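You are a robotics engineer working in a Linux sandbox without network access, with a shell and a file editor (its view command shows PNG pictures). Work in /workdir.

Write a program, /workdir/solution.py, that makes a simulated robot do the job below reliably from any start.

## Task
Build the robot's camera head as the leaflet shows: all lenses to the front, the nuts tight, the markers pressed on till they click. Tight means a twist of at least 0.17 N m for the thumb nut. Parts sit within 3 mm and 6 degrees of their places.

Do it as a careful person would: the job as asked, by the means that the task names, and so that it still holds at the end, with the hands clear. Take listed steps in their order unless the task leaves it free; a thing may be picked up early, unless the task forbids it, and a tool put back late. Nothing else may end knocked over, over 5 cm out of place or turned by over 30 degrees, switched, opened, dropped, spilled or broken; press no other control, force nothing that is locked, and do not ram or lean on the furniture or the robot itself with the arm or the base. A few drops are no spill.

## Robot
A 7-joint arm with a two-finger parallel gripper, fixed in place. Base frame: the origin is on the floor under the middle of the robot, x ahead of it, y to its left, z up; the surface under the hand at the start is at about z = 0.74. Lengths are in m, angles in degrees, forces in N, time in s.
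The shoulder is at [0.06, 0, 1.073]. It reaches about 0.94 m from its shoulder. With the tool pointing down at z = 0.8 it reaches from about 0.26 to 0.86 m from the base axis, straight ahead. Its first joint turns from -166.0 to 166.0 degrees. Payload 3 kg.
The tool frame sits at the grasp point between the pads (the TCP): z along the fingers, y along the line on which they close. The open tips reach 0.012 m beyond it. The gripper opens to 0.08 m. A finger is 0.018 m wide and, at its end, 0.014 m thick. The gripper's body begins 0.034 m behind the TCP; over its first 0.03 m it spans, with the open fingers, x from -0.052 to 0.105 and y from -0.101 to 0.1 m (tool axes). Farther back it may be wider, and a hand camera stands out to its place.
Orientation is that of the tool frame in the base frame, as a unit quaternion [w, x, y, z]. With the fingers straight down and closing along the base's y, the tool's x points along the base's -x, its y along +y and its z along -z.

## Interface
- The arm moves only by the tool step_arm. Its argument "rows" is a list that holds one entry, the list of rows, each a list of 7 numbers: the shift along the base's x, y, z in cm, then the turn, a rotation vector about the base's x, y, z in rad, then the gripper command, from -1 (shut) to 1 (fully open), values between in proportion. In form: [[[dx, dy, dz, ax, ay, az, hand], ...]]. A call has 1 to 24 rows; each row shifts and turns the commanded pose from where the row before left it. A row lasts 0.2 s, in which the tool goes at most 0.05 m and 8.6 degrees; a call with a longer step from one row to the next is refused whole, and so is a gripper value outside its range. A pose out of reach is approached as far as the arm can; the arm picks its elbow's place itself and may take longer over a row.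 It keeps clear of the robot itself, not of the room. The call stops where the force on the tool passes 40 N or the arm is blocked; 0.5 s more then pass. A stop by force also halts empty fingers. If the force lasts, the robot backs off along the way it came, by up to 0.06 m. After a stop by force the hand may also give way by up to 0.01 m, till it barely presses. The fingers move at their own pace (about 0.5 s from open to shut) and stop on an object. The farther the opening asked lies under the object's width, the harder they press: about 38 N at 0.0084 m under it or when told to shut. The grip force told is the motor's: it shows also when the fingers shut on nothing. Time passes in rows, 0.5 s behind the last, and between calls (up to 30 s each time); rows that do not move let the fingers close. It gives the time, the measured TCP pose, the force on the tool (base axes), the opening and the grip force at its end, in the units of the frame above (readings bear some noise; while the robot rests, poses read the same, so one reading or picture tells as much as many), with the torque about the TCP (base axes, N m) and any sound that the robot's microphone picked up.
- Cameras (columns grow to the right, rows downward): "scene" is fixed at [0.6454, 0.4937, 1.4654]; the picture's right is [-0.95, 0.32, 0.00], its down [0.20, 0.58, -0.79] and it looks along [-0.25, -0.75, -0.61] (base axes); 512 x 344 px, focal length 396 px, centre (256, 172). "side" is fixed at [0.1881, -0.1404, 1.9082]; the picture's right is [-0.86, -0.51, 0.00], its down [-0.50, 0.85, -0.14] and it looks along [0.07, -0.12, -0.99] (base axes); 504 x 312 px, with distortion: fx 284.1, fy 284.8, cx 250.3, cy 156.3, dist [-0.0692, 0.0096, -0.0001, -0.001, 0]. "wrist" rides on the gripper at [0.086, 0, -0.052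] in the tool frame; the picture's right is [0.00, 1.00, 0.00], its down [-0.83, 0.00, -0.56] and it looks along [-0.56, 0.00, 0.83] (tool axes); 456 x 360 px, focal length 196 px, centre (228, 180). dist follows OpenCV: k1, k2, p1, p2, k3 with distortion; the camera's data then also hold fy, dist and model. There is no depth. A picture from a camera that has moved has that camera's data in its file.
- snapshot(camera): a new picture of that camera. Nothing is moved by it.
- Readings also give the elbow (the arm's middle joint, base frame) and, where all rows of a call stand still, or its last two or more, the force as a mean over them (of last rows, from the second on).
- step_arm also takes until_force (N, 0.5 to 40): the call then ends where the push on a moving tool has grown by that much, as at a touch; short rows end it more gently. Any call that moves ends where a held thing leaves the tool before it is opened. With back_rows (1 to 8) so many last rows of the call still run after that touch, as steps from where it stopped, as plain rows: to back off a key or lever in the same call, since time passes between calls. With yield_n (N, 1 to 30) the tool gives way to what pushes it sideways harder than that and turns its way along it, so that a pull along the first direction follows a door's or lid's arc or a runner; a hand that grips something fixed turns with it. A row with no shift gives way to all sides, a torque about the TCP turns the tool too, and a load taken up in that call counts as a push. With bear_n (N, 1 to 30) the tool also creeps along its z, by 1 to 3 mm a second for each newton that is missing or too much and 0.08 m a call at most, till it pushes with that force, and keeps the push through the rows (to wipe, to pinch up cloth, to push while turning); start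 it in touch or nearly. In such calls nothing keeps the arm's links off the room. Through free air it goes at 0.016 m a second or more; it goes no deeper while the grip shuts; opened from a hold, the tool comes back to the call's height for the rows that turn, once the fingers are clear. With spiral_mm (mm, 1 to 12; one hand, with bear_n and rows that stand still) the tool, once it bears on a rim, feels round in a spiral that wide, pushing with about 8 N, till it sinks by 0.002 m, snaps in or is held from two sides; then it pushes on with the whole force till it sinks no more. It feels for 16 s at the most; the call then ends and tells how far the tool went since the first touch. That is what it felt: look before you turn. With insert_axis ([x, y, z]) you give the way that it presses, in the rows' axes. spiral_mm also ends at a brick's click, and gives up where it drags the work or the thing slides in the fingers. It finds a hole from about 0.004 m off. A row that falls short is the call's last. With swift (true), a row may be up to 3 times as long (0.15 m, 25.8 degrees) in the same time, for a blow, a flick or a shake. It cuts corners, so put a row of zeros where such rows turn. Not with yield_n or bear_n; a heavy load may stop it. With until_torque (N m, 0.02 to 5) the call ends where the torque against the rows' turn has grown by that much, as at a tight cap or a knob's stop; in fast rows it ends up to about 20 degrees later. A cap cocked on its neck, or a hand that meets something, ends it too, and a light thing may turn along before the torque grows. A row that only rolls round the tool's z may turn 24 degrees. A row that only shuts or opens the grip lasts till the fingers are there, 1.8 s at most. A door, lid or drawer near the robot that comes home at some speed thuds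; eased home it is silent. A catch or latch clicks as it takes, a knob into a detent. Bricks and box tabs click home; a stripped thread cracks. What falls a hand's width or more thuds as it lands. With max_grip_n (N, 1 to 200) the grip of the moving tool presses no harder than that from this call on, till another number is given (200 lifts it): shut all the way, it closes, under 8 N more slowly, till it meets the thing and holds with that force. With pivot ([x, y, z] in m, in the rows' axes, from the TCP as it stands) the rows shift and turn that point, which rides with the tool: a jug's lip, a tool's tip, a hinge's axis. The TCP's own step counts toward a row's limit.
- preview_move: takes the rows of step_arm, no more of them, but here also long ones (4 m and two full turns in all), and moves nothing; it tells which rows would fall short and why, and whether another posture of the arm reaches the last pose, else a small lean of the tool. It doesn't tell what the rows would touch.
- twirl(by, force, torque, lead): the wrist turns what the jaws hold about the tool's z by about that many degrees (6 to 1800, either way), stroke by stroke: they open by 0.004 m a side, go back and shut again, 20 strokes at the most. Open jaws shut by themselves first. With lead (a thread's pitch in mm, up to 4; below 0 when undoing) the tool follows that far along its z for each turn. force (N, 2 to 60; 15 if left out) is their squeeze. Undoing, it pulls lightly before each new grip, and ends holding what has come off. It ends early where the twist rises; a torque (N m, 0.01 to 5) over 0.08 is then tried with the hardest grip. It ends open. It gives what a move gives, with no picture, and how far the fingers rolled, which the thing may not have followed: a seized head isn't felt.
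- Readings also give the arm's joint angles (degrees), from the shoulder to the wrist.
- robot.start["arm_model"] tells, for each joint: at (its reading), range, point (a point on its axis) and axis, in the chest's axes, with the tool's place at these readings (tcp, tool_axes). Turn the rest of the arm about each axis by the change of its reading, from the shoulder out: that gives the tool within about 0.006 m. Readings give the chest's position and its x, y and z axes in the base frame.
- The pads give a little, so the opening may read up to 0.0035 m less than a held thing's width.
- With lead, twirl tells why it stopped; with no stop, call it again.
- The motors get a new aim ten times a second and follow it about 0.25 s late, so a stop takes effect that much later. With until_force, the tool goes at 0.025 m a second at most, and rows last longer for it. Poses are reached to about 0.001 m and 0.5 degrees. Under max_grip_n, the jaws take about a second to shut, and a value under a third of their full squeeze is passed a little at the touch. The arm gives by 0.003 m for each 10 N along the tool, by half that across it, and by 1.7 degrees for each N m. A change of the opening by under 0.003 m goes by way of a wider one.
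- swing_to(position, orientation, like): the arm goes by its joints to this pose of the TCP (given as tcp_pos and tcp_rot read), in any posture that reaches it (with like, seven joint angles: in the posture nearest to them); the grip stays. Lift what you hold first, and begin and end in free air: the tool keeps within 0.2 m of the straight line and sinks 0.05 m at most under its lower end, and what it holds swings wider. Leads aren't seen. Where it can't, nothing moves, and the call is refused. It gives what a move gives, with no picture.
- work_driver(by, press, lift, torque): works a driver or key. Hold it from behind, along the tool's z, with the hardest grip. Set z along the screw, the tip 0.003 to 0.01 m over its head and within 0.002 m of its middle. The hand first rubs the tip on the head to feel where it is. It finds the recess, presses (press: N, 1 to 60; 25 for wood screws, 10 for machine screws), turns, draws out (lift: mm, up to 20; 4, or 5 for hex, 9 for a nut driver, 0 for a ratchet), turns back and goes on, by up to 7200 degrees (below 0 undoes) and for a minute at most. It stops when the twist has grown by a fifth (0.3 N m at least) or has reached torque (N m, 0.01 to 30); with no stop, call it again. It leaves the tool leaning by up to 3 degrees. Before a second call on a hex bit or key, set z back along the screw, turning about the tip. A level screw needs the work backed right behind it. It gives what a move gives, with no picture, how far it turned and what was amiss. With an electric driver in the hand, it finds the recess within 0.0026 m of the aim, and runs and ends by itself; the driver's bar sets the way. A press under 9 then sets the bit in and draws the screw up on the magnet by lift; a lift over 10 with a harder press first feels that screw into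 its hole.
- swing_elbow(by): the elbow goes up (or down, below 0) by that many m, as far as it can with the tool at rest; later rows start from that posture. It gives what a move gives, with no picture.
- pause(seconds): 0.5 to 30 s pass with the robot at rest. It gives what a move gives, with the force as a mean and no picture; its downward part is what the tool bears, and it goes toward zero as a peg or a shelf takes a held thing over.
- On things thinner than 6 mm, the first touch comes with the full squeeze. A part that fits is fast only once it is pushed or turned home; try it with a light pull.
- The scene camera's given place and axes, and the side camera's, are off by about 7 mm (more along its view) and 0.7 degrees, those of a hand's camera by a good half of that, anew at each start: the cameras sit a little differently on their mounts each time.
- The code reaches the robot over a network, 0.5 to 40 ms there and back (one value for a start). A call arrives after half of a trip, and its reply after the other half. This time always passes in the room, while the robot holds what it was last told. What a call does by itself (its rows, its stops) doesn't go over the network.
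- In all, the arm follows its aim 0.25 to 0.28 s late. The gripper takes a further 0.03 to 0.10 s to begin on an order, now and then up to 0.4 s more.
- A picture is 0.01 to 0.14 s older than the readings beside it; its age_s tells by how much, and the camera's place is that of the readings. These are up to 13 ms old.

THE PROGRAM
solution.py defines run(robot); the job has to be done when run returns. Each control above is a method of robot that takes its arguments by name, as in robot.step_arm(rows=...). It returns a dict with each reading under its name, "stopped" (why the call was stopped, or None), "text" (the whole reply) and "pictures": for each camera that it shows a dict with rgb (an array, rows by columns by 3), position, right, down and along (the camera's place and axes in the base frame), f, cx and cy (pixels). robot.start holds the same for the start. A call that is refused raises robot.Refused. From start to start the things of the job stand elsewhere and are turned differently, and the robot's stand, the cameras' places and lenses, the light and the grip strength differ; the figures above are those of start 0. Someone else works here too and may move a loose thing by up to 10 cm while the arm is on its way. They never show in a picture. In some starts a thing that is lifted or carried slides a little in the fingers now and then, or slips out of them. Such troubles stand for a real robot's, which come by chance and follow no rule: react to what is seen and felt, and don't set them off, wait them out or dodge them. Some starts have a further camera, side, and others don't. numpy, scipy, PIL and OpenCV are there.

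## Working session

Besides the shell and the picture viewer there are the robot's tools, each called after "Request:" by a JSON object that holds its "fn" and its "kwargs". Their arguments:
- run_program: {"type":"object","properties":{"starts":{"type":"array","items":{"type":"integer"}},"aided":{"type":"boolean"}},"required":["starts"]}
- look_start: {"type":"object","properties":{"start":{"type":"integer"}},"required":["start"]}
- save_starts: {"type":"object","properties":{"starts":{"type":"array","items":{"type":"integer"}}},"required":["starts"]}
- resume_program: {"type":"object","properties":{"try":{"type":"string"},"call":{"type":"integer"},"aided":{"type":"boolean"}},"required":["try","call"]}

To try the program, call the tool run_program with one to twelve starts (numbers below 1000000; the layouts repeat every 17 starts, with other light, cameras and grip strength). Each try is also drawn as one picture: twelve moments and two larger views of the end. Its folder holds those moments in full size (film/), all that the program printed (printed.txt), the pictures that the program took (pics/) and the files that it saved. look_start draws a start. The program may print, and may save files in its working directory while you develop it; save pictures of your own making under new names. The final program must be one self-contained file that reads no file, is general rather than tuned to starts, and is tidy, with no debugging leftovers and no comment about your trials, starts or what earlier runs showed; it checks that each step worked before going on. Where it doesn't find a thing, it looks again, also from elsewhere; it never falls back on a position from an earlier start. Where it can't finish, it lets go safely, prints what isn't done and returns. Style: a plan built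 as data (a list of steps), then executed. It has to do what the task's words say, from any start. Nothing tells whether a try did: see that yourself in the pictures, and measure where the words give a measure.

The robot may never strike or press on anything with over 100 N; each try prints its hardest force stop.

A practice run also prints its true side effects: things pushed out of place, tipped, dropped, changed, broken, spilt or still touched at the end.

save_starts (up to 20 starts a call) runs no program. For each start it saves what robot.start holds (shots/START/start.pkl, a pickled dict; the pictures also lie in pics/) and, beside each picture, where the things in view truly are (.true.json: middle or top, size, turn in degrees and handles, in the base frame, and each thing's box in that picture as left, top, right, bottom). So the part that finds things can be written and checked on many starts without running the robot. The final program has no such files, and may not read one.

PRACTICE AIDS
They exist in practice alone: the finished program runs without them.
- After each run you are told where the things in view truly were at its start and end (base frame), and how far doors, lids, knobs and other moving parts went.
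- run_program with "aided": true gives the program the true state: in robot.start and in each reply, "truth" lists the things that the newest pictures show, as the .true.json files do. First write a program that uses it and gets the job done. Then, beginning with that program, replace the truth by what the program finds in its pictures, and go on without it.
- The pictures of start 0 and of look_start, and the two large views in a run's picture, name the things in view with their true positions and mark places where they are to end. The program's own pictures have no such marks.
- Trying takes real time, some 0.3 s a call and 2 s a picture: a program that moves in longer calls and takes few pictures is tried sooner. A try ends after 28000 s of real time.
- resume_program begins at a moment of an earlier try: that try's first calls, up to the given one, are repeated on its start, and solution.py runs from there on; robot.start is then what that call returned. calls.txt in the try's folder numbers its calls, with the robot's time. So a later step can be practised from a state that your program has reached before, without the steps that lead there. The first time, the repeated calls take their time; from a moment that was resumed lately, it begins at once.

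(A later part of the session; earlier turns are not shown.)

```bash
cd /workdir && cat src/a_geometry.py src/b_parts.py
```

```text
import contextlib
import functools
import itertools
import re
from collections import Counter, namedtuple

import cv2
import numpy as np
from scipy.spatial import ConvexHull, cKDTree
from scipy.spatial.transform import Rotation

MM = 0.001
UP = np.array([0.0, 0.0, 1.0])


class Mishap(Exception):
    """Something did not go as planned."""


# ---------------------------------------------------------------- frames

def frame(position=(0, 0, 0), rotation=np.eye(3)):
    pose = np.eye(4)
    pose[:3, :3], pose[:3, 3] = rotation, position
    return pose


def turn(axis, degrees):
    """The frame that is turned about its x, y or z axis."""
    c, s = np.cos(np.radians(degrees)), np.sin(np.radians(degrees))
    i, j = {"x": (1, 2), "y": (2, 0), "z": (0, 1)}[axis]
    pose = np.eye(4)
    pose[i, i], pose[i, j], pose[j, i], pose[j, j] = c, -s, s, c
    return pose


def spins(axis, radians):
    """A stack of rotation matrices about the y or the z axis."""
    i, j = {"y": (2, 0), "z": (0, 1)}[axis]
    stack = np.tile(np.eye(3), (len(radians), 1, 1))
    stack[:, i, i] = stack[:, j, j] = np.cos(radians)
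    stack[:, j, i], stack[:, i, j] = np.sin(radians), -np.sin(radians)
    return stack


def at(x=0.0, y=0.0, z=0.0):
    """The frame that is shifted by so many mm."""
    return frame(np.array([x, y, z]) * MM)


def twist(six):
    """The frame that is shifted by the first three numbers and turned by the last three."""
    return frame(six[:3], cv2.Rodrigues(np.array(six[3:], float))[0])


def inverse(pose):
    return frame(-pose[:3, :3].T @ pose[:3, 3], pose[:3, :3].T)


def apply(pose, points):
    return points @ pose[:3, :3].T + pose[:3, 3]


def shifted(pose, by):
    return frame(pose[:3, 3] + by, pose[:3, :3])


def rotation_between(a, b):
    """The rotation vector, in base axes, that turns frame a into frame b."""
    return Rotation.from_matrix(b[:3, :3] @ a[:3, :3].T).as_rotvec()


def unit(v):
    return v / np.maximum(np.linalg.norm(v, axis=-1, keepdims=True), 1e-12)


def angle_between(a, b):
    return np.degrees(np.arccos(np.clip(unit(a) @ unit(b), -1, 1)))


def distance_to_line(point, a, b):
    """The distance from the point to the stretch between a and b."""
    share = np.clip((point - a) @ (b - a) / ((b - a) @ (b - a)), 0, 1)
    return np.linalg.norm(a + share * (b - a) - point)


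def heading(pose):
    return np.degrees(np.arctan2(pose[1, 0], pose[0, 0]))


def wrap(degrees):
    return (degrees + 180) % 360 - 180


# ---------------------------------------------------------------- shapes

Solid = namedtuple("Solid", "points paint traced")


def box(x, y, z, paint, bevel=0.0, traced=True):
    """A box over the given ranges in mm, its edges rounded by the bevel."""
    low, high = np.array([x, y, z], float).T
    signs = np.array(list(itertools.product((-1, 1), repeat=3)))
    core = (low + high) / 2 + signs * ((high - low) / 2 - bevel)
    outward = unit(np.array(list(itertools.product((0, 1), repeat=3))[1:], float))
    points = core[:, None] + bevel * signs[:, None] * outward
    return Solid(np.unique(points.reshape(-1, 3), axis=0) * MM, paint, traced)


def lathe(profile, paint, where=np.eye(4), sides=20, traced=True):
    """A solid of revolution from (radius, height) pairs in mm."""
    a = np.arange(sides) * 2 * np.pi / sides
    mean = 2 / (1 + np.cos(np.pi / sides))
    points = [(mean * r * np.cos(t), mean * r * np.sin(t), z) for r, z in profile for t in a]
    return Solid(apply(where, np.array(points) * MM), paint, traced)


def rod(radius, z, paint, where=np.eye(4), sides=20, traced=True):
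    return lathe([(radius, z[0]), (radius, z[1])], paint, where, sides, traced)


def ball(radius, z, paint, where=np.eye(4)):
    a = np.radians(np.arange(-81, 82, 18))
    return lathe(list(zip(1.006 * radius * np.cos(a), z + 1.006 * radius * np.sin(a))), paint, where)


def prism(outline, z, paint, traced=True):
    return Solid(np.array([(x, y, h) for x, y in outline for h in z]) * MM, paint, traced)


def moved(solids, pose):
    return [solid._replace(points=apply(pose, solid.points)) for solid in solids]


def skin(solids, pitch):
    """Points all over the solids, about a pitch apart."""
    patches = []
    for solid in solids:
        for a, b, c in solid.points[ConvexHull(solid.points).simplices]:
            n = int(np.ceil(np.linalg.norm([a - b, b - c, c - a], axis=1).max() / pitch))
            i, j = np.triu_indices(n + 1)
            patches.append(a + np.outer(j, b - a) / n + np.outer(i, c - b) / n)
    points = np.vstack([solid.points for solid in solids] + patches)
    return points[np.unique((points / pitch).round(), axis=0, return_index=True)[1]]


class Model:
    """A thing made of painted convex solids."""

    def __init__(self, solids, spacing=1.5 * MM):
        self.solids = solids
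        planes, self.first, edges = [], [], []
        for index, solid in enumerate(solids):
            hull = ConvexHull(solid.points)
            self.first.append(sum(map(len, planes)))
            planes.append(np.unique(hull.equations.round(7) + 0.0, axis=0))
            if solid.traced:
                edges += self._edges(hull, index, spacing)
        self.planes = np.vstack(planes)
        self.paints = np.array([PAINT[s.paint] for s in solids])
        self.corners = np.vstack([s.points for s in solids])
        self.middle = (self.corners.min(0) + self.corners.max(0)) / 2
        self.radius = np.linalg.norm(self.corners - self.middle, axis=1).max()
        self.edges = np.array(edges).reshape(-1, 14)

    @staticmethod
    def _edges(hull, index, spacing):
        """Rows of point, direction, the normals of both faces, length and solid."""
        rows = []
        for face, (corners, neighbours) in enumerate(zip(hull.simplices, hull.neighbors)):
            for k, other in enumerate(neighbours):
                n, m = hull.equations[face, :3], hull.equations[other, :3]
                if other > face and n @ m < 0.99999:
                    a, b = hull.points[np.delete(corners, k)]
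                    length = np.linalg.norm(b - a)
                    count = max(1, round(length / spacing))
                    rows += [(*(a + (b - a) * (i + 0.5) / count), *((b - a) / length), *n, *m,
                              length / count, index) for i in range(count)]
        return rows

    def cast(self, origin, rays):
        """How far each ray runs till it meets the model, and the solid that it meets."""
        reach, which = np.full(len(rays), np.inf), np.zeros(len(rays), int)
        offset = self.middle - origin
        near = np.flatnonzero(offset @ offset - (rays @ offset) ** 2 < self.radius ** 2)
        if len(near):
            slope = (self.planes[:, :3] @ rays[near].T).astype(np.float32)
            slope[slope == 0] = 1e-12
            run = (-(self.planes[:, :3] @ origin + self.planes[:, 3])).astype(np.float32)[:, None] / slope
            enter = np.maximum.reduceat(np.where(slope < 0, run, -np.inf), self.first)
            leave = np.minimum.reduceat(np.where(slope > 0, run, np.inf), self.first)
            enter[(enter > leave) | (enter < 0)] = np.inf
            reach[near], which[near] = enter.min(0), enter.argmin(0)
        return reach, which

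    def contains(self, points, depth):
        """Which of the points lie at least so deep in a solid."""
        outside = self.planes[:, :3] @ points.T + self.planes[:, 3:]
        return (np.maximum.reduceat(outside, self.first) < -depth).any(0)

    def outline(self, eye):
        """The edge samples that bound a solid as seen from the eye, with the way out of it."""
        sight = eye - self.edges[:, :3]
        a, b = (sight * self.edges[:, 6:9]).sum(1), (sight * self.edges[:, 9:12]).sum(1)
        rows = self.edges[a * b < 0]
        outward = unit(np.cross(rows[:, 3:6], eye - rows[:, :3]))
        outward *= np.sign((outward * (rows[:, 6:9] + rows[:, 9:12])).sum(1))[:, None]
        return rows[:, :3], rows[:, 3:6], outward, rows[:, 12], rows[:, 13].astype(int)


# ---------------------------------------------------------------- the parts
# Sizes in mm. Each part's origin lies under the middle of its body, and its front faces -y.

COLOURS = {
    "table": (108, 128, 111), "metal": (175, 175, 172), "white": (220, 220, 212), "ball": (165, 165, 165),
    "dark": (42, 42, 42), "foot": (64, 64, 65), "steel": (92, 93, 90), "teal": (42, 84, 90),
    "blue": (56, 85, 150), "orange": (205, 110, 56), "red": (115, 42, 30), "yellow": (165, 136, 44),
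    "brass": (148, 112, 38), "bore": (48, 20, 12), "green": (58, 102, 70), "hand": (140, 142, 142),
}
PAINT = {name: index for index, name in enumerate(COLOURS)}
FORWARD = turn("x", 90)
STUDS = [(-108, -32), (-108, 32), (108, -32), (108, 32)]
TRAY_PINS = [(x, y) for x in (-69, -23, 23, 69) for y in (-24, 24)]
DECK, STUD_TOP, SPACER_HEIGHT, PLATE, RAILS, TRAY_TOP = 46.0, 105.0, 42.0, 6.0, 20.0, 8.0


def pocket(x, y, width, depth, floor, paint):
    """Four low walls round a place of the given inner size."""
    a, b, wall, z = width / 2, depth / 2, 2.3, (floor, floor + 4.8)
    return [box((x - a - wall, x + a + wall), (y + s * b, y + s * (b + wall))[::s], z, paint) for s in (-1, 1)] + \
           [box((x + s * a, x + s * (a + wall))[::s], (y - b - wall, y + b + wall), z, paint) for s in (-1, 1)]


def sheet(outline, z, paint):
    """A flat piece whose top catches the light while its sides stay dim."""
    return [prism(outline, (z[1] - 0.3, z[1]), paint), prism(outline, (z[0], z[1] - 0.3), "steel", traced=False)]


def rectangle(a, b):
    return [(-a, -b), (a, -b), (a, b), (-a, b)]


def hole(radius, x, y, z, paint):
    return rod(radius, (z - 0.1, z + 0.02), paint, at(x, y), 16)


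def base_solids():
    solids = sheet(rectangle(119.6, 44.55), (DECK - 6, DECK), "metal")
    solids += [rod(73.65, (0, 14.9), "foot", sides=40), rod(25, (14.9, DECK - 6), "foot", traced=False),
               box((-94.7, 94.7), (-47.85, -44.55), (29.2, DECK - 0.1), "teal")]
    for x, width in ((-62, 32.2), (0, 38.2), (62, 32.2)):
        solids += pocket(x, -16, width, 36.2, DECK, "dark")
    solids += [rod(3, (DECK, STUD_TOP - 2), "steel", at(x, y), 12, traced=False) for x, y in STUDS]
    return solids + [rod(2.5, (DECK, DECK + 10), "steel", at(x, 28), 12, traced=False) for x in (-47, 47)]


def top_plate_solids():
    solids = sheet(rectangle(90, 27), (0, PLATE), "metal")
    for s in (-1, 1):
        end = [(s * x, k * y) for x, y in ((78, 27), (94, 44), (120, 44)) for k in (-1, 1)]
        solids += sheet(end, (0, PLATE), "metal") + pocket(s * 84, 0, 23.7, 23.7, PLATE, "dark")
    solids += pocket(0, -11, 111.7, 25.7, PLATE, "teal")
    return solids + [rod(3, (PLATE, PLATE + 10), "steel", at(x, 18), 12, traced=False) for x in (-54, -18, 18, 54)]


def stand_solids():
    rails = [box((x - 5, x + 5), (-41, 41), (4, RAILS), "metal", traced=False) for x in (-60, 60)]
    return rails + [box((-72, 72), (-45, 45), (0, 4), "metal", traced=False)]


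def tray_solids():
    pins = [rod(3, (TRAY_TOP, TRAY_TOP + 10), "steel", at(x, y), 12, traced=False) for x, y in TRAY_PINS]
    return sheet(rectangle(91.5, 44.3), (0, TRAY_TOP), "white") + pins


def leaflet_solids():
    prop = [(x, y, z) for x in (-210, 210) for y, z in ((10, 0), (170, 0), (140, 235))]
    face = moved([box((-210, 210), (0, 297), (-2, 0), "white")], turn("x", 60))
    return face + [Solid(np.array(prop) * MM, "steel", False)]


def board_solids():
    chips = [box((x - 6.7, x + 6.7), (-6.7, 6.7), (3, 6), "dark") for x in (-29.4, 29.4)]
    holes = [hole(3, x, 0, 3, "table") for x in (-47, 47)]
    heat_sink = sheet(rectangle(16, 11), (3, 22), "metal")
    return [box((-54.8, 54.8), (-12.7, 12.7), (0, 3), "green")] + heat_sink + chips + holes


def blue_camera_solids():
    axis = at(z=18.3) @ FORWARD
    lens = [rod(9, (16.9, 22), "dark", axis), rod(10.6, (22, 38.8), "dark", axis)]
    return [box((-14.85, 14.85), (-16.9, 16.9), (0, 32.3), "blue", 2)] + lens


def orange_camera_solids():
    return [box((-17.85, 17.85), (-16.7, 16.7), (0, 34.3), "orange", 2.5), rod(11, (16.7, 24.6), "dark", at(z=19) @ FORWARD)]


def lamp_solids():
    return [box((-11, 11), (-11, 11), (0, 30.2), "yellow", 2), rod(9.1, (11, 14), "metal", at(z=18.9) @ FORWARD)]


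def spacer_solids():
    return [rod(7.3, (0, SPACER_HEIGHT), "red"), rod(3.4, (-0.02, SPACER_HEIGHT + 0.02), "bore", sides=16)]


def nut_solids():
    return [rod(12.3, (5.7, 15.1), "brass"), rod(7, (0, 5.7), "brass"), rod(3, (-0.02, 15.12), "bore", sides=16)]


def sensor_solids():
    lenses = [rod(r, (11.8, 11.9), "dark", at(x, 0, 15.3) @ FORWARD) for x, r in ((-36.5, 5.1), (8.2, 3.4), (36.5, 5.1))]
    window = box((-51, 51), (-11.8, -11.7), (8, 23), "steel", traced=False)
    return [box((-54.7, 54.7), (-11.7, 11.7), (0, 26.6), "dark", 3), window] + lenses


def marker_solids(height):
    return [rod(7.3, (0, 17.2), "dark"), rod(2.8, (17.2, height - 8), "dark", sides=12), ball(9.5, height, "ball")]


@functools.cache
def hand_in_view(opening):
    """The fingers and the palm's edge as the hand's camera sees them, in tool axes."""
    half = opening / 2
    sections = [(9, 0, 14, 12), (9, 0, 17, -6), (10.5, 4, 26, -28), (10.5, 4, 26, -36)]
    fingers = [Solid(np.array([(k * x, s * (half + y), z) for x, *ys, z in sections for k in (-1, 1) for y in ys]) * MM,
                     "hand", False) for s in (-1, 1)]
    return Model(fingers + [box((-21, 21), (-100, 100), (-50, -35), "hand", traced=False)])


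# A grip closes along an axis through a middle. That middle lies at one of the spots on the pads: (x, z) in tool axes.
Grip = namedtuple("Grip", "middle axis width spots cost")
PAD_CORNERS = [(-4, 7), (4, 7), (-6, 9), (6, 9)]


def deep(*depths):
    return [(0, depth) for depth in depths]


class Kind:
    """A sort of thing: its shape and how it may be gripped.

    After a turn by the period it is the same; after a turn by alike only a close look tells the difference."""

    def __init__(self, name, solids, grips=(), period=360, alike=360, reversible=False, ledge=None, pitch=3.0):
        self.name, self.grips, self.period, self.ledge = name, grips, period, ledge
        self.model = Model(solids, pitch / 2 * MM)
        self.skin = skin(solids, pitch * MM)
        self.body = (solids[0].points.min(0) + solids[0].points.max(0)) / 2
        self.round, self.big = period < 90, self.model.radius > 0.08
        ends = [np.eye(4)] + [frame(2 * self.body) @ turn("x", 180)] * reversible
        self.turns = np.array([end @ turn("z", angle) for end in ends for angle in range(0, 360, period)])
        self.lookalikes = [turn("z", angle) for angle in range(0, 360, alike)]

    def turned_like(self, pose, other):
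        """The same thing in the same place, its axes as near as they can be to those of another pose."""
        pose = max(pose @ self.turns, key=lambda same: (same * other)[:3, :3].sum())
        between = inverse(pose) @ other
        spin = np.degrees(np.arctan2(between[1, 0] - between[0, 1], between[0, 0] + between[1, 1]))
        return pose @ turn("z", spin * self.round)


ROUND = 15
BASE = Kind("base", base_solids(), alike=180, ledge=DECK)
STAND = Kind("stand", stand_solids(), period=180, ledge=RAILS)
PLATE_ON_STAND = Kind("top plate", moved(top_plate_solids(), at(z=RAILS)) + stand_solids(), alike=180)
TRAY = Kind("tray", tray_solids(), period=180, ledge=TRAY_TOP)
LEAFLET = Kind("leaflet", leaflet_solids(), pitch=10.0)
BLUE_CAMERA = Kind("blue camera", blue_camera_solids(), [
    Grip((0, -3, 23), "x", 30, deep(5, 2), 0), Grip((0, -11, 18), "y", 56, deep(7, 3), 4),
    Grip((0, -3, 16), "z", 32, deep(10, 6), 0), Grip((0, 0, 12), "x", 30, deep(10, 6), 4)])
ORANGE_CAMERA = Kind("orange camera", orange_camera_solids(), [
    Grip((0, 0, 25), "x", 36, deep(4, 1), 0), Grip((0, -4, 19), "y", 42, deep(7, 3), 4),
    Grip((0, 0, 17), "z", 34, deep(10, 6), 0), Grip((0, 0, 13), "x", 36, deep(10, 6), 4)], alike=90)
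LAMP = Kind("lamp", lamp_solids(), [
    Grip((0, 0, 22), "x", 22, deep(5, 2, 8), 0), Grip((0, -1.5, 21), "y", 25, deep(5, 2, 8), 1),
    Grip((0, 0, 15), "z", 30, deep(8, 5), 0), Grip((0, 0, 10), "x", 22, deep(5, 8), 4)], alike=90)
BOARD = Kind("circuit board", board_solids(), [
    Grip((0, 0, 16), "x", 32, deep(6, 8), 0), Grip((0, 0, 16), "y", 22, deep(4, 6, 8), 1),
    Grip((0, 0, 18.5), "x", 32, deep(8) + PAD_CORNERS, 4), Grip((0, 0, 11), "z", 22, deep(8), 4)], period=180)
SPACER = Kind("spacer", spacer_solids(), [
    Grip((0, 0, 33), "x", 15, deep(3) + PAD_CORNERS, 0), Grip((0, 0, 21), "x", 15, deep(6, 9), 2)],
    period=ROUND, reversible=True)
TOP_PLATE = Kind("top plate", top_plate_solids(), [
    Grip((x, 0, 3), "y", 54, deep(depth), cost + abs(x) / 3) for x in (0, -20, 20, -40, 40)
    for depth, cost in ((5, 0), (10.5, 15))], alike=180, ledge=PLATE)
NUT = Kind("thumb nut", nut_solids(), [
    Grip((0, 0, 10), "x", 24, deep(5.5, 8.5) + PAD_CORNERS, 0), Grip((0, 0, 8.5), "x", 24, PAD_CORNERS, 2),
    Grip((0, 0, 7.5), "z", 15, deep(6), 2)], period=ROUND)
SHORT_MARKER, LONG_MARKER = (
    Kind(name, marker_solids(height), [Grip((0, 0, height), "x", 19, deep(0, 3, 6) + PAD_CORNERS[:2], 0)], period=ROUND)
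    for name, height in (("short marker", 36.3), ("long marker", 62.4)))
SENSOR = Kind("depth sensor", sensor_solids(), [
    Grip((x, 0, 18), "y", 24, deep(6, 11), abs(x) / 5) for x in (2, 34, -38)] + [
    Grip((x, 0, 13.3), axis, width, deep(3, 7), abs(x) / 6) for x in (-38, 0, 38) for axis, width in (("y", 24), ("z", 27))],
    alike=180)
```

```bash
cd /workdir && cat src/c_vision.py src/d_search.py src/e_arm.py
```

```text
# ---------------------------------------------------------------- pictures

LIGHT_WEIGHT = 0.5


def tones(rgb):
    """Colours as log lightness and two log ratios, in which a colour cast is a mere shift."""
    log = np.log(np.asarray(rgb, np.float32) + np.float32(12))
    r, g, b = log[..., 0], log[..., 1], log[..., 2]
    return np.stack([LIGHT_WEIGHT * (r + g + b) / 3, r - g, b - g], axis=-1)


TONES = tones(list(COLOURS.values()))


# Paints that are told apart only by their shading form one family: (paints, dimmest, brightest, glare).
FAMILIES = {
    "table": (["table"], 0.55, 1.35, 35), "light": (["metal", "white", "ball"], 0.53, 1.2, 40),
    "dark": (["dark", "foot"], 0.2, 1.2, 0), "teal": (["teal"], 0.4, 1.2, 45), "blue": (["blue"], 0.3, 1.2, 60),
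    "orange": (["orange"], 0.55, 1.2, 50), "red": (["red", "bore"], 0.45, 1.8, 25),
    "gold": (["yellow", "brass"], 0.35, 1.8, 50), "green": (["green"], 0.5, 1.2, 12),
}
FAMILY = np.array([max((k for k, family in enumerate(FAMILIES.values()) if name in family[0]), default=-1)
                   for name in COLOURS])
GRADES = 48


def family_chart():
    """For each colour of a coarse cube, how likely it is to belong to each family."""
    values = 255 * ((np.arange(GRADES) + 0.5) / GRADES) ** 2
    cube = tones(np.stack(np.meshgrid(values, values, values, indexing="ij"), -1).reshape(-1, 3))
    distances = []
    for paints, dimmest, brightest, glare in FAMILIES.values():
        samples = [np.minimum(shade * np.array(COLOURS[paint]) + shine, 255) for paint in paints
                   for shade in np.geomspace(dimmest, brightest, 16) for shine in np.linspace(0, glare, 4)]
        distances.append(cKDTree(tones(samples)).query(cube)[0])
    likelihood = (1 + (np.array(distances).T / 0.09) ** 2) ** -3.0
    return (255 * likelihood / likelihood.sum(1, keepdims=True)).astype(np.uint8).reshape(GRADES, GRADES, GRADES, -1)


FAMILY_CHART = family_chart()


class View:
    """One picture and the camera that took it."""

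    def __init__(self, picture, blockers=()):
        self.raw = np.asarray(picture["rgb"], np.float32)
        axes = np.array([picture["right"], picture["down"], picture["along"]]).T
        self.told = frame(picture["position"], Rotation.from_matrix(axes).as_matrix())
        self.focal = np.array([picture["f"], picture.get("fy", picture["f"])], float)
        self.centre = np.array([picture["cx"], picture["cy"]]) - 0.5
        self.size = np.array(self.raw.shape[1::-1])
        if picture.get("dist") is not None:
            matrix = np.array([[self.focal[0], 0, self.centre[0]], [0, self.focal[1], self.centre[1]], [0, 0, 1]])
            self.raw = cv2.undistort(self.raw, matrix, np.array(picture["dist"], float))
        self.pose, self.rgb, self.blockers = self.told, self.raw, list(blockers)

    def balanced(self, gain, correction):
        """Takes out the camera's colour cast and the error of its mount."""
        self.pose = self.told @ correction
        self.rgb = np.minimum(self.raw * gain.astype(np.float32), np.float32(255 * gain.min()))
        return self

    def families(self):
        grade = (GRADES * np.sqrt(np.minimum(cv2.GaussianBlur(self.rgb, (3, 3), 0.5), 254) / 255)).astype(int)
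        return FAMILY_CHART[grade[..., 0], grade[..., 1], grade[..., 2]]

    def unblocked(self):
        """The pixels that the hand, or what it holds, does not cover."""
        mask = np.ones(self.raw.shape[:2], np.uint8)
        for model, pose in self.blockers:
            for solid in model.solids:
                cv2.fillConvexPoly(mask, cv2.convexHull(self.project(apply(pose, solid.points)).astype(np.int32)), 0)
        return cv2.erode(mask, np.ones((9, 9), np.uint8))

    @property
    def eye(self):
        return self.pose[:3, 3]

    def project(self, points):
        local = (points - self.eye) @ self.pose[:3, :3]
        return local[..., :2] / np.maximum(local[..., 2:], 1e-3) * self.focal + self.centre

    def rays(self, pixels):
        flat = (np.asarray(pixels, float) - self.centre) / self.focal
        return unit(np.concatenate([flat, np.ones_like(flat[..., :1])], -1) @ self.pose[:3, :3].T)

    def on_level(self, pixels, z):
        rays = self.rays(pixels)
        return self.eye + rays * ((z - self.eye[2]) / np.minimum(rays[..., 2:], -1e-3))

    def shows(self, pixels, margin=2):
        return ((pixels >= margin) & (pixels <= self.size - 1 - margin)).all(-1)

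    def sample(self, image, pixels):
        grid = np.ascontiguousarray(pixels, np.float32)
        return cv2.remap(image, grid, None, cv2.INTER_LINEAR, borderMode=cv2.BORDER_REPLICATE)

    def cast(self, things, pixels):
        """For each pixel the distance to the nearest of the (model, pose) things, its paint and index."""
        rays = self.rays(pixels)
        reach, paint = np.full(len(rays), np.inf), np.full(len(rays), PAINT["table"])
        owner = np.full(len(rays), -1)
        for index, (model, pose) in enumerate(things):
            run, solid = model.cast((self.eye - pose[:3, 3]) @ pose[:3, :3], rays @ pose[:3, :3])
            nearer = run < reach
            reach[nearer], paint[nearer], owner[nearer] = run[nearer], model.paints[solid[nearer]], index
        return reach, paint, owner


# ---------------------------------------------------------------- fitting models to edges

Outline = namedtuple("Outline", "points normals weights inside outside")


def visible_outline(view, model, pose, others=(), most=400):
    """The model's edge points at which the picture should change from one paint to another."""
    points, along, outward, lengths, solids = model.outline((view.eye - pose[:3, 3]) @ pose[:3, :3])
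    world = apply(pose, points)
    pixels = view.project(world)
    tangent = view.project(apply(pose, points + 1e-4 * along)) - pixels
    normals = unit(tangent[:, ::-1] * [1, -1])
    normals *= np.sign((normals * (view.project(apply(pose, points + 1e-4 * outward)) - pixels)).sum(1))[:, None]
    weights = np.linalg.norm(tangent, axis=1) * lengths / 1e-4
    keep = np.flatnonzero(view.shows(pixels, 3))
    keep = keep[::max(1, len(keep) // most)]
    things = [(model, pose), *others, *view.blockers]
    sides = pixels[keep] + np.array([-0.25, 0.35, 1.6])[:, None, None] * normals[keep]
    reach, paint, owner = (a.reshape(3, -1) for a in view.cast(things, sides.reshape(-1, 2)))
    distance = np.linalg.norm(world[keep] - view.eye, axis=1)
    inside = model.paints[solids[keep]]
    good = (owner[0] == 0) & (paint[0] == inside) & (paint[1] != inside) & (paint[2] != inside)
    good &= (reach[1] > distance - 1.0 * MM) & ((owner[2] <= 0) | (reach[2] > distance - 3 * MM))
    keep = keep[good]
    return Outline(points[keep], normals[keep], weights[keep], inside[good], paint[1][good])


def find_edges(view, outline, pose, span):
    """Searches across the outline for the expected change of colour: its pixels and its clearness."""
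    pixels = view.project(apply(pose, outline.points))
    steps = np.arange(-round(2 * span) - 5, round(2 * span) + 6) / 2
    line = pixels[:, None] + steps[:, None] * outline.normals[:, None]
    beside = outline.normals[:, None, ::-1] * [0.7, -0.7]
    rgb = sum(view.sample(view.rgb, line + k * beside) for k in (-1, 0, 1)) / 3
    tone = tones(rgb)
    expected = TONES[outline.outside] - TONES[outline.inside]
    size = np.maximum(np.linalg.norm(expected, axis=1), 0.2)[:, None]
    change = tone[:, 8:-2] - tone[:, 2:-8]
    match = (change * unit(expected)[:, None]).sum(2)
    match = np.maximum(match, 0) ** 2 / (np.linalg.norm(change, axis=2) + 1e-6) / size
    best = (np.minimum(match, 1 + 0.2 * match) * np.exp(-0.5 * (steps[5:-5] / (span + 0.5)) ** 2)).argmax(1)
    rows = np.arange(len(best))[:, None]
    window = rgb[rows, best[:, None] + np.arange(11)]
    direction = unit(window[:, 8] - window[:, 2])
    slope = np.maximum(((window[:, 2:] - window[:, :-2]) * direction[:, None]).sum(2), 0) ** 2 + 1e-6
    slope *= np.array([0.1, 0.5, 0.9, 1, 1, 1, 0.9, 0.5, 0.1])
    offset = steps[5 + best] + (slope * (np.arange(9) - 4) / 2).sum(1) / slope.sum(1)
    return pixels + offset[:, None] * outline.normals, np.clip(match[rows[:, 0], best] / 0.4, 0, 1)


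def slack(x=0.0, y=0.0, z=0.0, roll=0.0, pitch=0.0, yaw=0.0):
    """How far a pose may be off: mm along and degrees about three axes. Zero holds it."""
    return np.r_[np.array([x, y, z]) * MM, np.radians([roll, pitch, yaw])]


FLAT = slack(x=20, y=20, yaw=20)
Fit = namedtuple("Fit", "pose support length correction")


def fit(model, pose, views, free=FLAT, spans=(6, 3, 1.5, 1), others=(), pivot=None, mount=None, most=400):
    """Moves the model till its outline lies on the edges in the views.

    It is free in the axes of the pivot. With mount (a slack) the camera's place on the hand is found along with it."""
    pivot = frame(apply(pose, model.middle)) if pivot is None else pivot
    in_pivot = inverse(pivot) @ pose
    scale = np.r_[free, np.zeros(6) if mount is None else mount]
    loose = np.flatnonzero(scale)
    cameras = [view.pose for view in views]

    def place(values):
        full = np.zeros(12)
        full[loose] = values * scale[loose]
        if mount is not None:
            for view, camera in zip(views, cameras):
                view.pose = camera @ twist(full[6:])
        return pivot @ twist(full[:6]) @ in_pivot

    def misses(values):
        now = place(values)
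        return np.concatenate([((view.project(apply(now, outline.points)) - found) * outline.normals).sum(1)
                               for view, outline, (found, _) in zip(views, outlines, edges)])

    values = np.zeros(len(loose))
    for span in spans:
        pose = place(values)
        outlines = [visible_outline(view, model, pose, others, most) for view in views]
        seen = [i for i, outline in enumerate(outlines) if len(outline.points)]
        if sum(len(outline.points) for outline in outlines) < 8:
            return Fit(pose, 0.0, 0.0, None)
        edges = [find_edges(views[i], outline, pose, span) if i in seen else (np.zeros((0, 2)), np.zeros(0))
                 for i, outline in enumerate(outlines)]
        lengths = np.concatenate([outline.weights for outline in outlines])
        clear = np.concatenate([clearness for _, clearness in edges])
        miss = misses(values)
        if len(loose):
            slope = np.array([(misses(values + 1e-3 * e) - miss) / 1e-3 for e in np.eye(len(loose))]).T
            change = np.zeros(len(loose))
            for width in (1.0, 0.6, 0.4, 0.3):
                weight = lengths * clear / (1 + ((miss + slope @ change) / (width * max(span, 1.3))) ** 2) ** 2
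                normal = slope.T @ (weight[:, None] * slope) + np.eye(len(loose))
                change = -np.linalg.solve(normal, slope.T @ (weight * miss) + values)
            values = values + change
    agree = lengths * clear * np.exp(-0.5 * (misses(values) / 0.9) ** 2)
    pose = place(values)
    return Fit(pose, agree.sum() / lengths.sum(), lengths.sum(), inverse(views[0].told) @ views[0].pose)


# ---------------------------------------------------------------- searching the table

LEVELS = tuple((8 * np.arange(7) - 1) * MM)


class Evidence:
    """The colour families that the views agree on, in a grid of cells at some heights over a floor."""

    def __init__(self, views, middle, half, floor, cell, heights):
        self.floor, self.cell, self.heights = floor, cell, tuple(heights)
        steps = np.arange(-half, half, cell)
        grid = np.stack(np.meshgrid(middle[0] + steps, middle[1] + steps), -1)
        self.width, self.places, self.open = len(steps), grid.reshape(-1, 2), True
        self.shares = np.zeros((len(heights), len(FAMILIES), len(self.places)), np.float32)
        for level, height in enumerate(heights):
            points = np.dstack([grid, np.full(grid.shape[:2], floor + height)])
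            total, weights = 0, 1e-3
            for view in views:
                pixels, sight = view.project(points), view.eye - points
                steepness = sight[..., 2] ** 2 / (sight ** 2).sum(-1)
                weight = (view.shows(pixels) * view.sample(view.unblocked, pixels) * steepness ** 2).astype(np.float32)
                total, weights = total + weight[..., None] * view.sample(view.families, pixels), weights + weight
            self.shares[level] = (total / weights[..., None] / 255).reshape(-1, len(FAMILIES)).T


@functools.cache
def template(model, cell, heights):
    """Points in and round a model that look the same from all sides: (family, weight, levels, places) groups."""
    random = np.random.default_rng(0)
    low, high = model.corners.min(0), model.corners.max(0)
    levels = random.choice([k for k, z in enumerate(heights) if z <= high[2] + cell / 2], 2500)
    points = np.c_[random.uniform(low[:2] - 2.5 * cell, high[:2] + 2.5 * cell, (len(levels), 2)), np.array(heights)[levels]]
    votes = np.zeros((len(points), len(FAMILIES) + 1))
    for lean, yaw in [(0, 0)] * 2 + [(25, yaw) for yaw in range(0, 360, 45)]:
        eye = model.middle + 0.6 * (turn("z", yaw) @ turn("y", lean))[:3, 2]
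        reach, solid = model.cast(eye, unit(points + random.normal(0, cell / 4, points.shape) - eye))
        votes[np.arange(len(points)), np.where(np.isfinite(reach), FAMILY[model.paints[solid]], 0)] += 0.1
    groups = []
    for family in range(len(FAMILIES)):
        chosen = np.flatnonzero(votes[:, family] > 0.75)
        if len(chosen) >= 5:
            groups.append((family, np.sqrt(len(chosen)), levels[chosen[:60]], points[chosen[:60], :2]))
    return groups


def leaflet_template():
    """The leaflet is told by its lower edge: table before and beside it, paper behind it."""
    def group(family, xs, ys):
        places = np.array(list(itertools.product(xs, ys))) * MM
        return list(FAMILIES).index(family), np.sqrt(len(places)), np.zeros(len(places), int), places

    along = range(-200, 201, 20)
    return [group("table", along, (-10,)), group("light", along, (10, 22)),
            group("table", (-226,), range(-12, 13, 3)), group("table", (226,), range(-12, 13, 3))]


def search(model, evidence, turns, count):
    """The upright poses at which the model best matches the evidence, as (score, pose), the best first."""
    ring, *body = leaflet_template() if model is LEAFLET.model else template(model, evidence.cell, evidence.heights)
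    family, _, levels, places = max(body, key=lambda group: group[1])
    anchor = np.linalg.norm(places - places.mean(0), axis=1).argmin()
    cells = np.flatnonzero((evidence.shares[levels[anchor], family] > 0.2) & evidence.open)
    if model.radius > 20 * evidence.cell:
        cells = cells[(cells + cells // evidence.width) % 2 == 0]
    scores = np.zeros((len(turns), len(cells)))

    def agreement(group, yaw):
        shifts = np.round((group[3] - places[anchor]) @ turn("z", yaw)[:2, :2].T / evidence.cell).astype(int)
        offsets = (group[2] * len(FAMILIES) + group[0]) * len(evidence.places) + shifts @ [1, evidence.width]
        return evidence.shares.take(offsets[:, None] + cells, mode="clip").mean(0)

    for row, yaw in enumerate(turns):
        inside = sum(group[1] * np.log(0.1 + 0.9 * agreement(group, yaw)) for group in body) / sum(g[1] for g in body)
        around = agreement(ring, yaw)
        scores[row] = np.exp(inside) * (around if model.radius > 0.09 else around + 0.7 * agreement((1, *ring[1:]), yaw))
    found = []
    while len(found) < count and scores.size and scores.max() > 0.1:
        row, column = np.unravel_index(scores.argmax(), scores.shape)
        spot = evidence.places[cells[column]]
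        pose = frame([*spot, evidence.floor]) @ turn("z", turns[row]) @ frame([*-places[anchor], 0])
        found.append((scores[row, column], pose))
        scores[:, np.linalg.norm(evidence.places[cells] - spot, axis=1) < min(model.radius, 40 * MM)] = 0
    return found


def nearest_views(views, model, pose, count):
    """The views that show most of the model."""
    points = apply(pose, model.edges[::max(1, len(model.edges) // 40), :3])

    def worth(view):
        pixels = view.project(points)
        seen = view.shows(pixels) * view.sample(view.unblocked, pixels[None])[0]
        return seen.mean() ** 2 / np.linalg.norm(view.eye - points.mean(0)) ** 2

    ranked = sorted(((worth(view), k) for k, view in enumerate(views)), reverse=True)
    return [views[k] for value, k in ranked[:count] if value > 0.15 * ranked[0][0]]


# Shade and glare make one family pass for another.
MISTAKEN = np.eye(len(FAMILIES))
for seen, meant, share in (("dark", "light", 0.4), ("light", "dark", 0.4), ("table", "green", 0.6), ("dark", "red", 0.5)):
    MISTAKEN[list(FAMILIES).index(seen), list(FAMILIES).index(meant)] = share


def likeness(model, pose, views, others=()):
    """How well the pixels that the model would cover show its colours."""
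    agree, count = 0.0, 1e-9
    for view in views:
        corners = view.project(apply(pose, model.corners))
        low, high = np.maximum(corners.min(0), 0).astype(int), np.minimum(corners.max(0) + 1, view.size).astype(int)
        if (high <= low).any():
            continue
        stride = max(1, int(np.sqrt(np.prod(high - low) / 2500)))
        pixels = np.stack(np.meshgrid(*(np.arange(a, b, stride) for a, b in zip(low, high))), -1).reshape(-1, 2)
        pixels = pixels[view.unblocked[pixels[:, 1], pixels[:, 0]] > 0]
        _, paint, owner = view.cast([(model, pose), *others], pixels)
        own = (owner == 0) & (FAMILY[paint] >= 0)
        pixels, paint = pixels[own], paint[own]
        shares = view.families[pixels[:, 1], pixels[:, 0]] / 255
        shares = shares @ MISTAKEN
        own = shares[np.arange(len(paint)), FAMILY[paint]]
        agree, count = agree + stride ** 2 * own.sum(), count + stride ** 2 * len(own)
    return agree / count


# ---------------------------------------------------------------- the arm

DOWN = np.diag([-1.0, 1.0, -1.0, 1.0])
SHOULDER = np.array([0.06, 0.0, 1.073])
MAST = np.array([-0.165, 0.175])
UPPER_ARM, FOREARM, ELBOW_OFFSET, WRIST_OFFSET, HAND_LENGTH = 316.0, 384.0, 82.5, 88.0, 207.0
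JOINTS = [("z", at()), ("y", at()), ("z", at(ELBOW_OFFSET, 0, UPPER_ARM)), ("y", at(-ELBOW_OFFSET, 0, FOREARM)),
          ("z", at()), ("y", at(-WRIST_OFFSET)), ("z", at(z=HAND_LENGTH))]
LOWEST, HIGHEST = np.array([[-155, -92, -155, 34, -60, -8, -198], [155, 92, 155, 171, 60, 165, 108]])
MIDRANGE = (LOWEST + HIGHEST) / 2
WRIST_SWINGS = np.array([0] + [s * a for a in (3, 6, 10, 15, 20, 26, 33, 41, 50, 60) for s in (-1, 1)])
FULL_OPENING = 80.0
EYE = np.array([86.0, 0.0, -52.0])


def azimuth(point):
    return np.degrees(np.arctan2(point[1] - SHOULDER[1], point[0] - SHOULDER[0]))


def radius(point):
    return np.hypot(*(point[:2] - SHOULDER[:2]))


def polar(r, degrees, z):
    return np.r_[SHOULDER[:2] + r * turn("z", degrees)[:2, 0], z]


def tool_pose(position, yaw, lean=0.0):
    """Fingers down; the camera looks along the yaw, and a lean tips the fingers that way."""
    return shifted(turn("z", yaw) @ DOWN @ turn("y", -lean), position)


def reached(joints):
    """The pose of the tool at these joint angles."""
    pose = frame(SHOULDER)
    for (axis, link), angle in zip(JOINTS, joints):
        pose = pose @ turn(axis, angle) @ link
    return pose


def postures(pose):
    """Joint angles that reach the pose, one row for each of several ways that the wrist may point, and their costs."""
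    flange = pose[:3, 3] - HAND_LENGTH * MM * pose[:3, 2] - SHOULDER
    sideways = np.array([-flange[1], flange[0], 0])
    across = sideways @ pose[:3, :3]
    j7 = np.arctan2(across[0], across[1]) + np.radians(WRIST_SWINGS)
    hand = pose[:3, :3] @ spins("z", -j7)
    wrist = flange + WRIST_OFFSET * MM * hand[:, :, 0]
    upper, fore = np.hypot(UPPER_ARM, ELBOW_OFFSET) * MM, np.hypot(FOREARM, ELBOW_OFFSET) * MM
    stretch = ((wrist ** 2).sum(1) - upper ** 2 - fore ** 2) / (2 * upper * fore)
    j4 = np.arccos(stretch.clip(-1, 1)) + np.arctan2(ELBOW_OFFSET, UPPER_ARM) + np.arctan2(ELBOW_OFFSET, FOREARM)
    under = MM * (ELBOW_OFFSET * (np.cos(j4) - 1) - UPPER_ARM * np.sin(j4))
    along = MM * (ELBOW_OFFSET * np.sin(j4) + UPPER_ARM * np.cos(j4) + FOREARM)
    x, y, z = (wrist[:, None] @ hand)[:, 0].T
    j5 = np.arcsin((-y / under).clip(-1, 1))
    j6 = np.arctan2(under * np.cos(j5), along) - np.arctan2(x, z)
    arm = hand @ spins("y", -j6) @ spins("z", -j5) @ spins("y", -j4)
    side = np.where(arm[:, 2, 0] < 0, 1, -1)
    j1 = np.arctan2(side * arm[:, 1, 2], side * arm[:, 0, 2])
    j2, j3 = side * np.arccos(arm[:, 2, 2].clip(-1, 1)), np.arctan2(side * arm[:, 2, 1], -side * arm[:, 2, 0])
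    joints = wrap(np.degrees([j1, j2, j3, j4, j5, j6, j7]).T - MIDRANGE) + MIDRANGE
    good = (arm[:, :, 1] @ sideways > 0) & (stretch < 1) & ((LOWEST < joints) & (joints < HIGHEST)).all(1)

    if good.any():
        elbow = arm @ (MM * np.array([ELBOW_OFFSET, 0, UPPER_ARM]))
        bulge = wrist + 75 * MM * hand[:, :, 1]
        bones = np.array([0 * elbow, elbow, bulge, flange + 0 * elbow, pose[:3, 3] - SHOULDER + 0 * elbow])[..., :2]
        spine = SHOULDER[:2] + bones[:-1] + np.multiply.outer(np.arange(6) / 5, bones[1:] - bones[:-1])
        good &= ((spine - MAST) ** 2).sum(-1).min((0, 1)) > 0.11 ** 2
    cost = (joints[:, 4] / 25) ** 2 + (arm[:, 2, 1] / 0.35) ** 2 + (joints[:, 2] / 45) ** 2
    return joints, np.where(good, cost, np.inf)


def posture(pose):
    """The easiest joint angles that reach the pose with room to spare, and how strained they are: or None and infinity."""
    joints, costs = postures(pose)
    best = costs.argmin()
    return joints[best] if costs[best] < np.inf else None, costs[best]


def blend(a, b, share):
    """The pose on the straight way from a to b."""
    rotation = Rotation.from_rotvec(share * rotation_between(a, b)).as_matrix() @ a[:3, :3]
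    return frame(a[:3, 3] + share * (b[:3, 3] - a[:3, 3]), rotation)


def straight(a, b, step=30 * MM):
    count = max(np.linalg.norm(b[:3, 3] - a[:3, 3]) / step, np.linalg.norm(rotation_between(a, b)) / 0.1, 1)
    count = int(np.ceil(count))
    return [blend(a, b, (k + 1) / count) for k in range(count)]


def apart(a, b):
    """The distance in mm and the angle in degrees between two poses."""
    return np.linalg.norm(a[:3, 3] - b[:3, 3]) / MM, np.degrees(np.linalg.norm(rotation_between(a, b)))


class Arm:
    """Moves the tool and keeps its latest readings."""

    def __init__(self, robot):
        self.robot, self.reply = robot, robot.start
        self.aim, self.opening, self.sounds = self.pose, FULL_OPENING, []

    @property
    def pose(self):
        return frame(self.reply["tcp_pos"], Rotation.from_quat(np.roll(self.reply["tcp_rot"], -1)).as_matrix())

    @property
    def joints(self):
        return np.array(self.reply["joint angles"], float)

    @property
    def width(self):
        return self.reply["gripper_width"] / MM

    @property
    def empty(self):
        return self.opening == 0 and self.width < 3

    def call(self, control, **arguments):
        """Runs one of the robot's controls, after which the arm aims at where it stands."""
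        self.reply = getattr(self.robot, control)(**arguments)
        self.aim = self.pose
        self.sounds += re.findall(r"\w+", str(self.reply.get("heard", "")))
        if self.empty:
            raise Mishap("the fingers have shut on nothing")
        return self.reply

    def follow(self, poses, **options):
        """Goes through the poses, one a row. Tells whether it got through without a stop."""
        hand = float(np.clip(2 * self.opening / FULL_OPENING - 1, -1, 1))
        for first in range(0, len(poses), 24):
            part = poses[first:first + 24]
            rows = [[*(100 * (b[:3, 3] - a[:3, 3])).tolist(), *rotation_between(a, b).tolist(), hand]
                    for a, b in itertools.pairwise([self.aim, *part])]
            if self.call("step_arm", rows=[rows], **options)["stopped"]:
                return False
            self.aim = part[-1]
        return True

    def move(self, pose, step=30 * MM, **options):
        """Goes straight to the pose from where the readings say that the tool is."""
        self.aim = self.pose
        return self.follow(straight(self.aim, pose, step), **options)

    def bear(self, force, **options):
        """Presses straight down with this force."""
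        self.follow([self.aim] * 8, bear_n=force, insert_axis=[0, 0, -1], **options)
        self.aim = self.pose

    def swing(self, joints):
        """Goes to this posture by the joints. Tells whether the robot found a way."""
        pose = reached(joints)
        orientation = np.roll(Rotation.from_matrix(pose[:3, :3]).as_quat(), 1)
        try:
            self.call("swing_to", position=pose[:3, 3].tolist(), orientation=orientation.tolist(), like=joints.tolist())
        except self.robot.Refused:
            return False
        if self.reply["stopped"]:
            raise Mishap("the arm was stopped in a swing")
        return True

    def grip(self, opening, **options):
        self.opening = opening
        self.follow([self.aim], **options)
```

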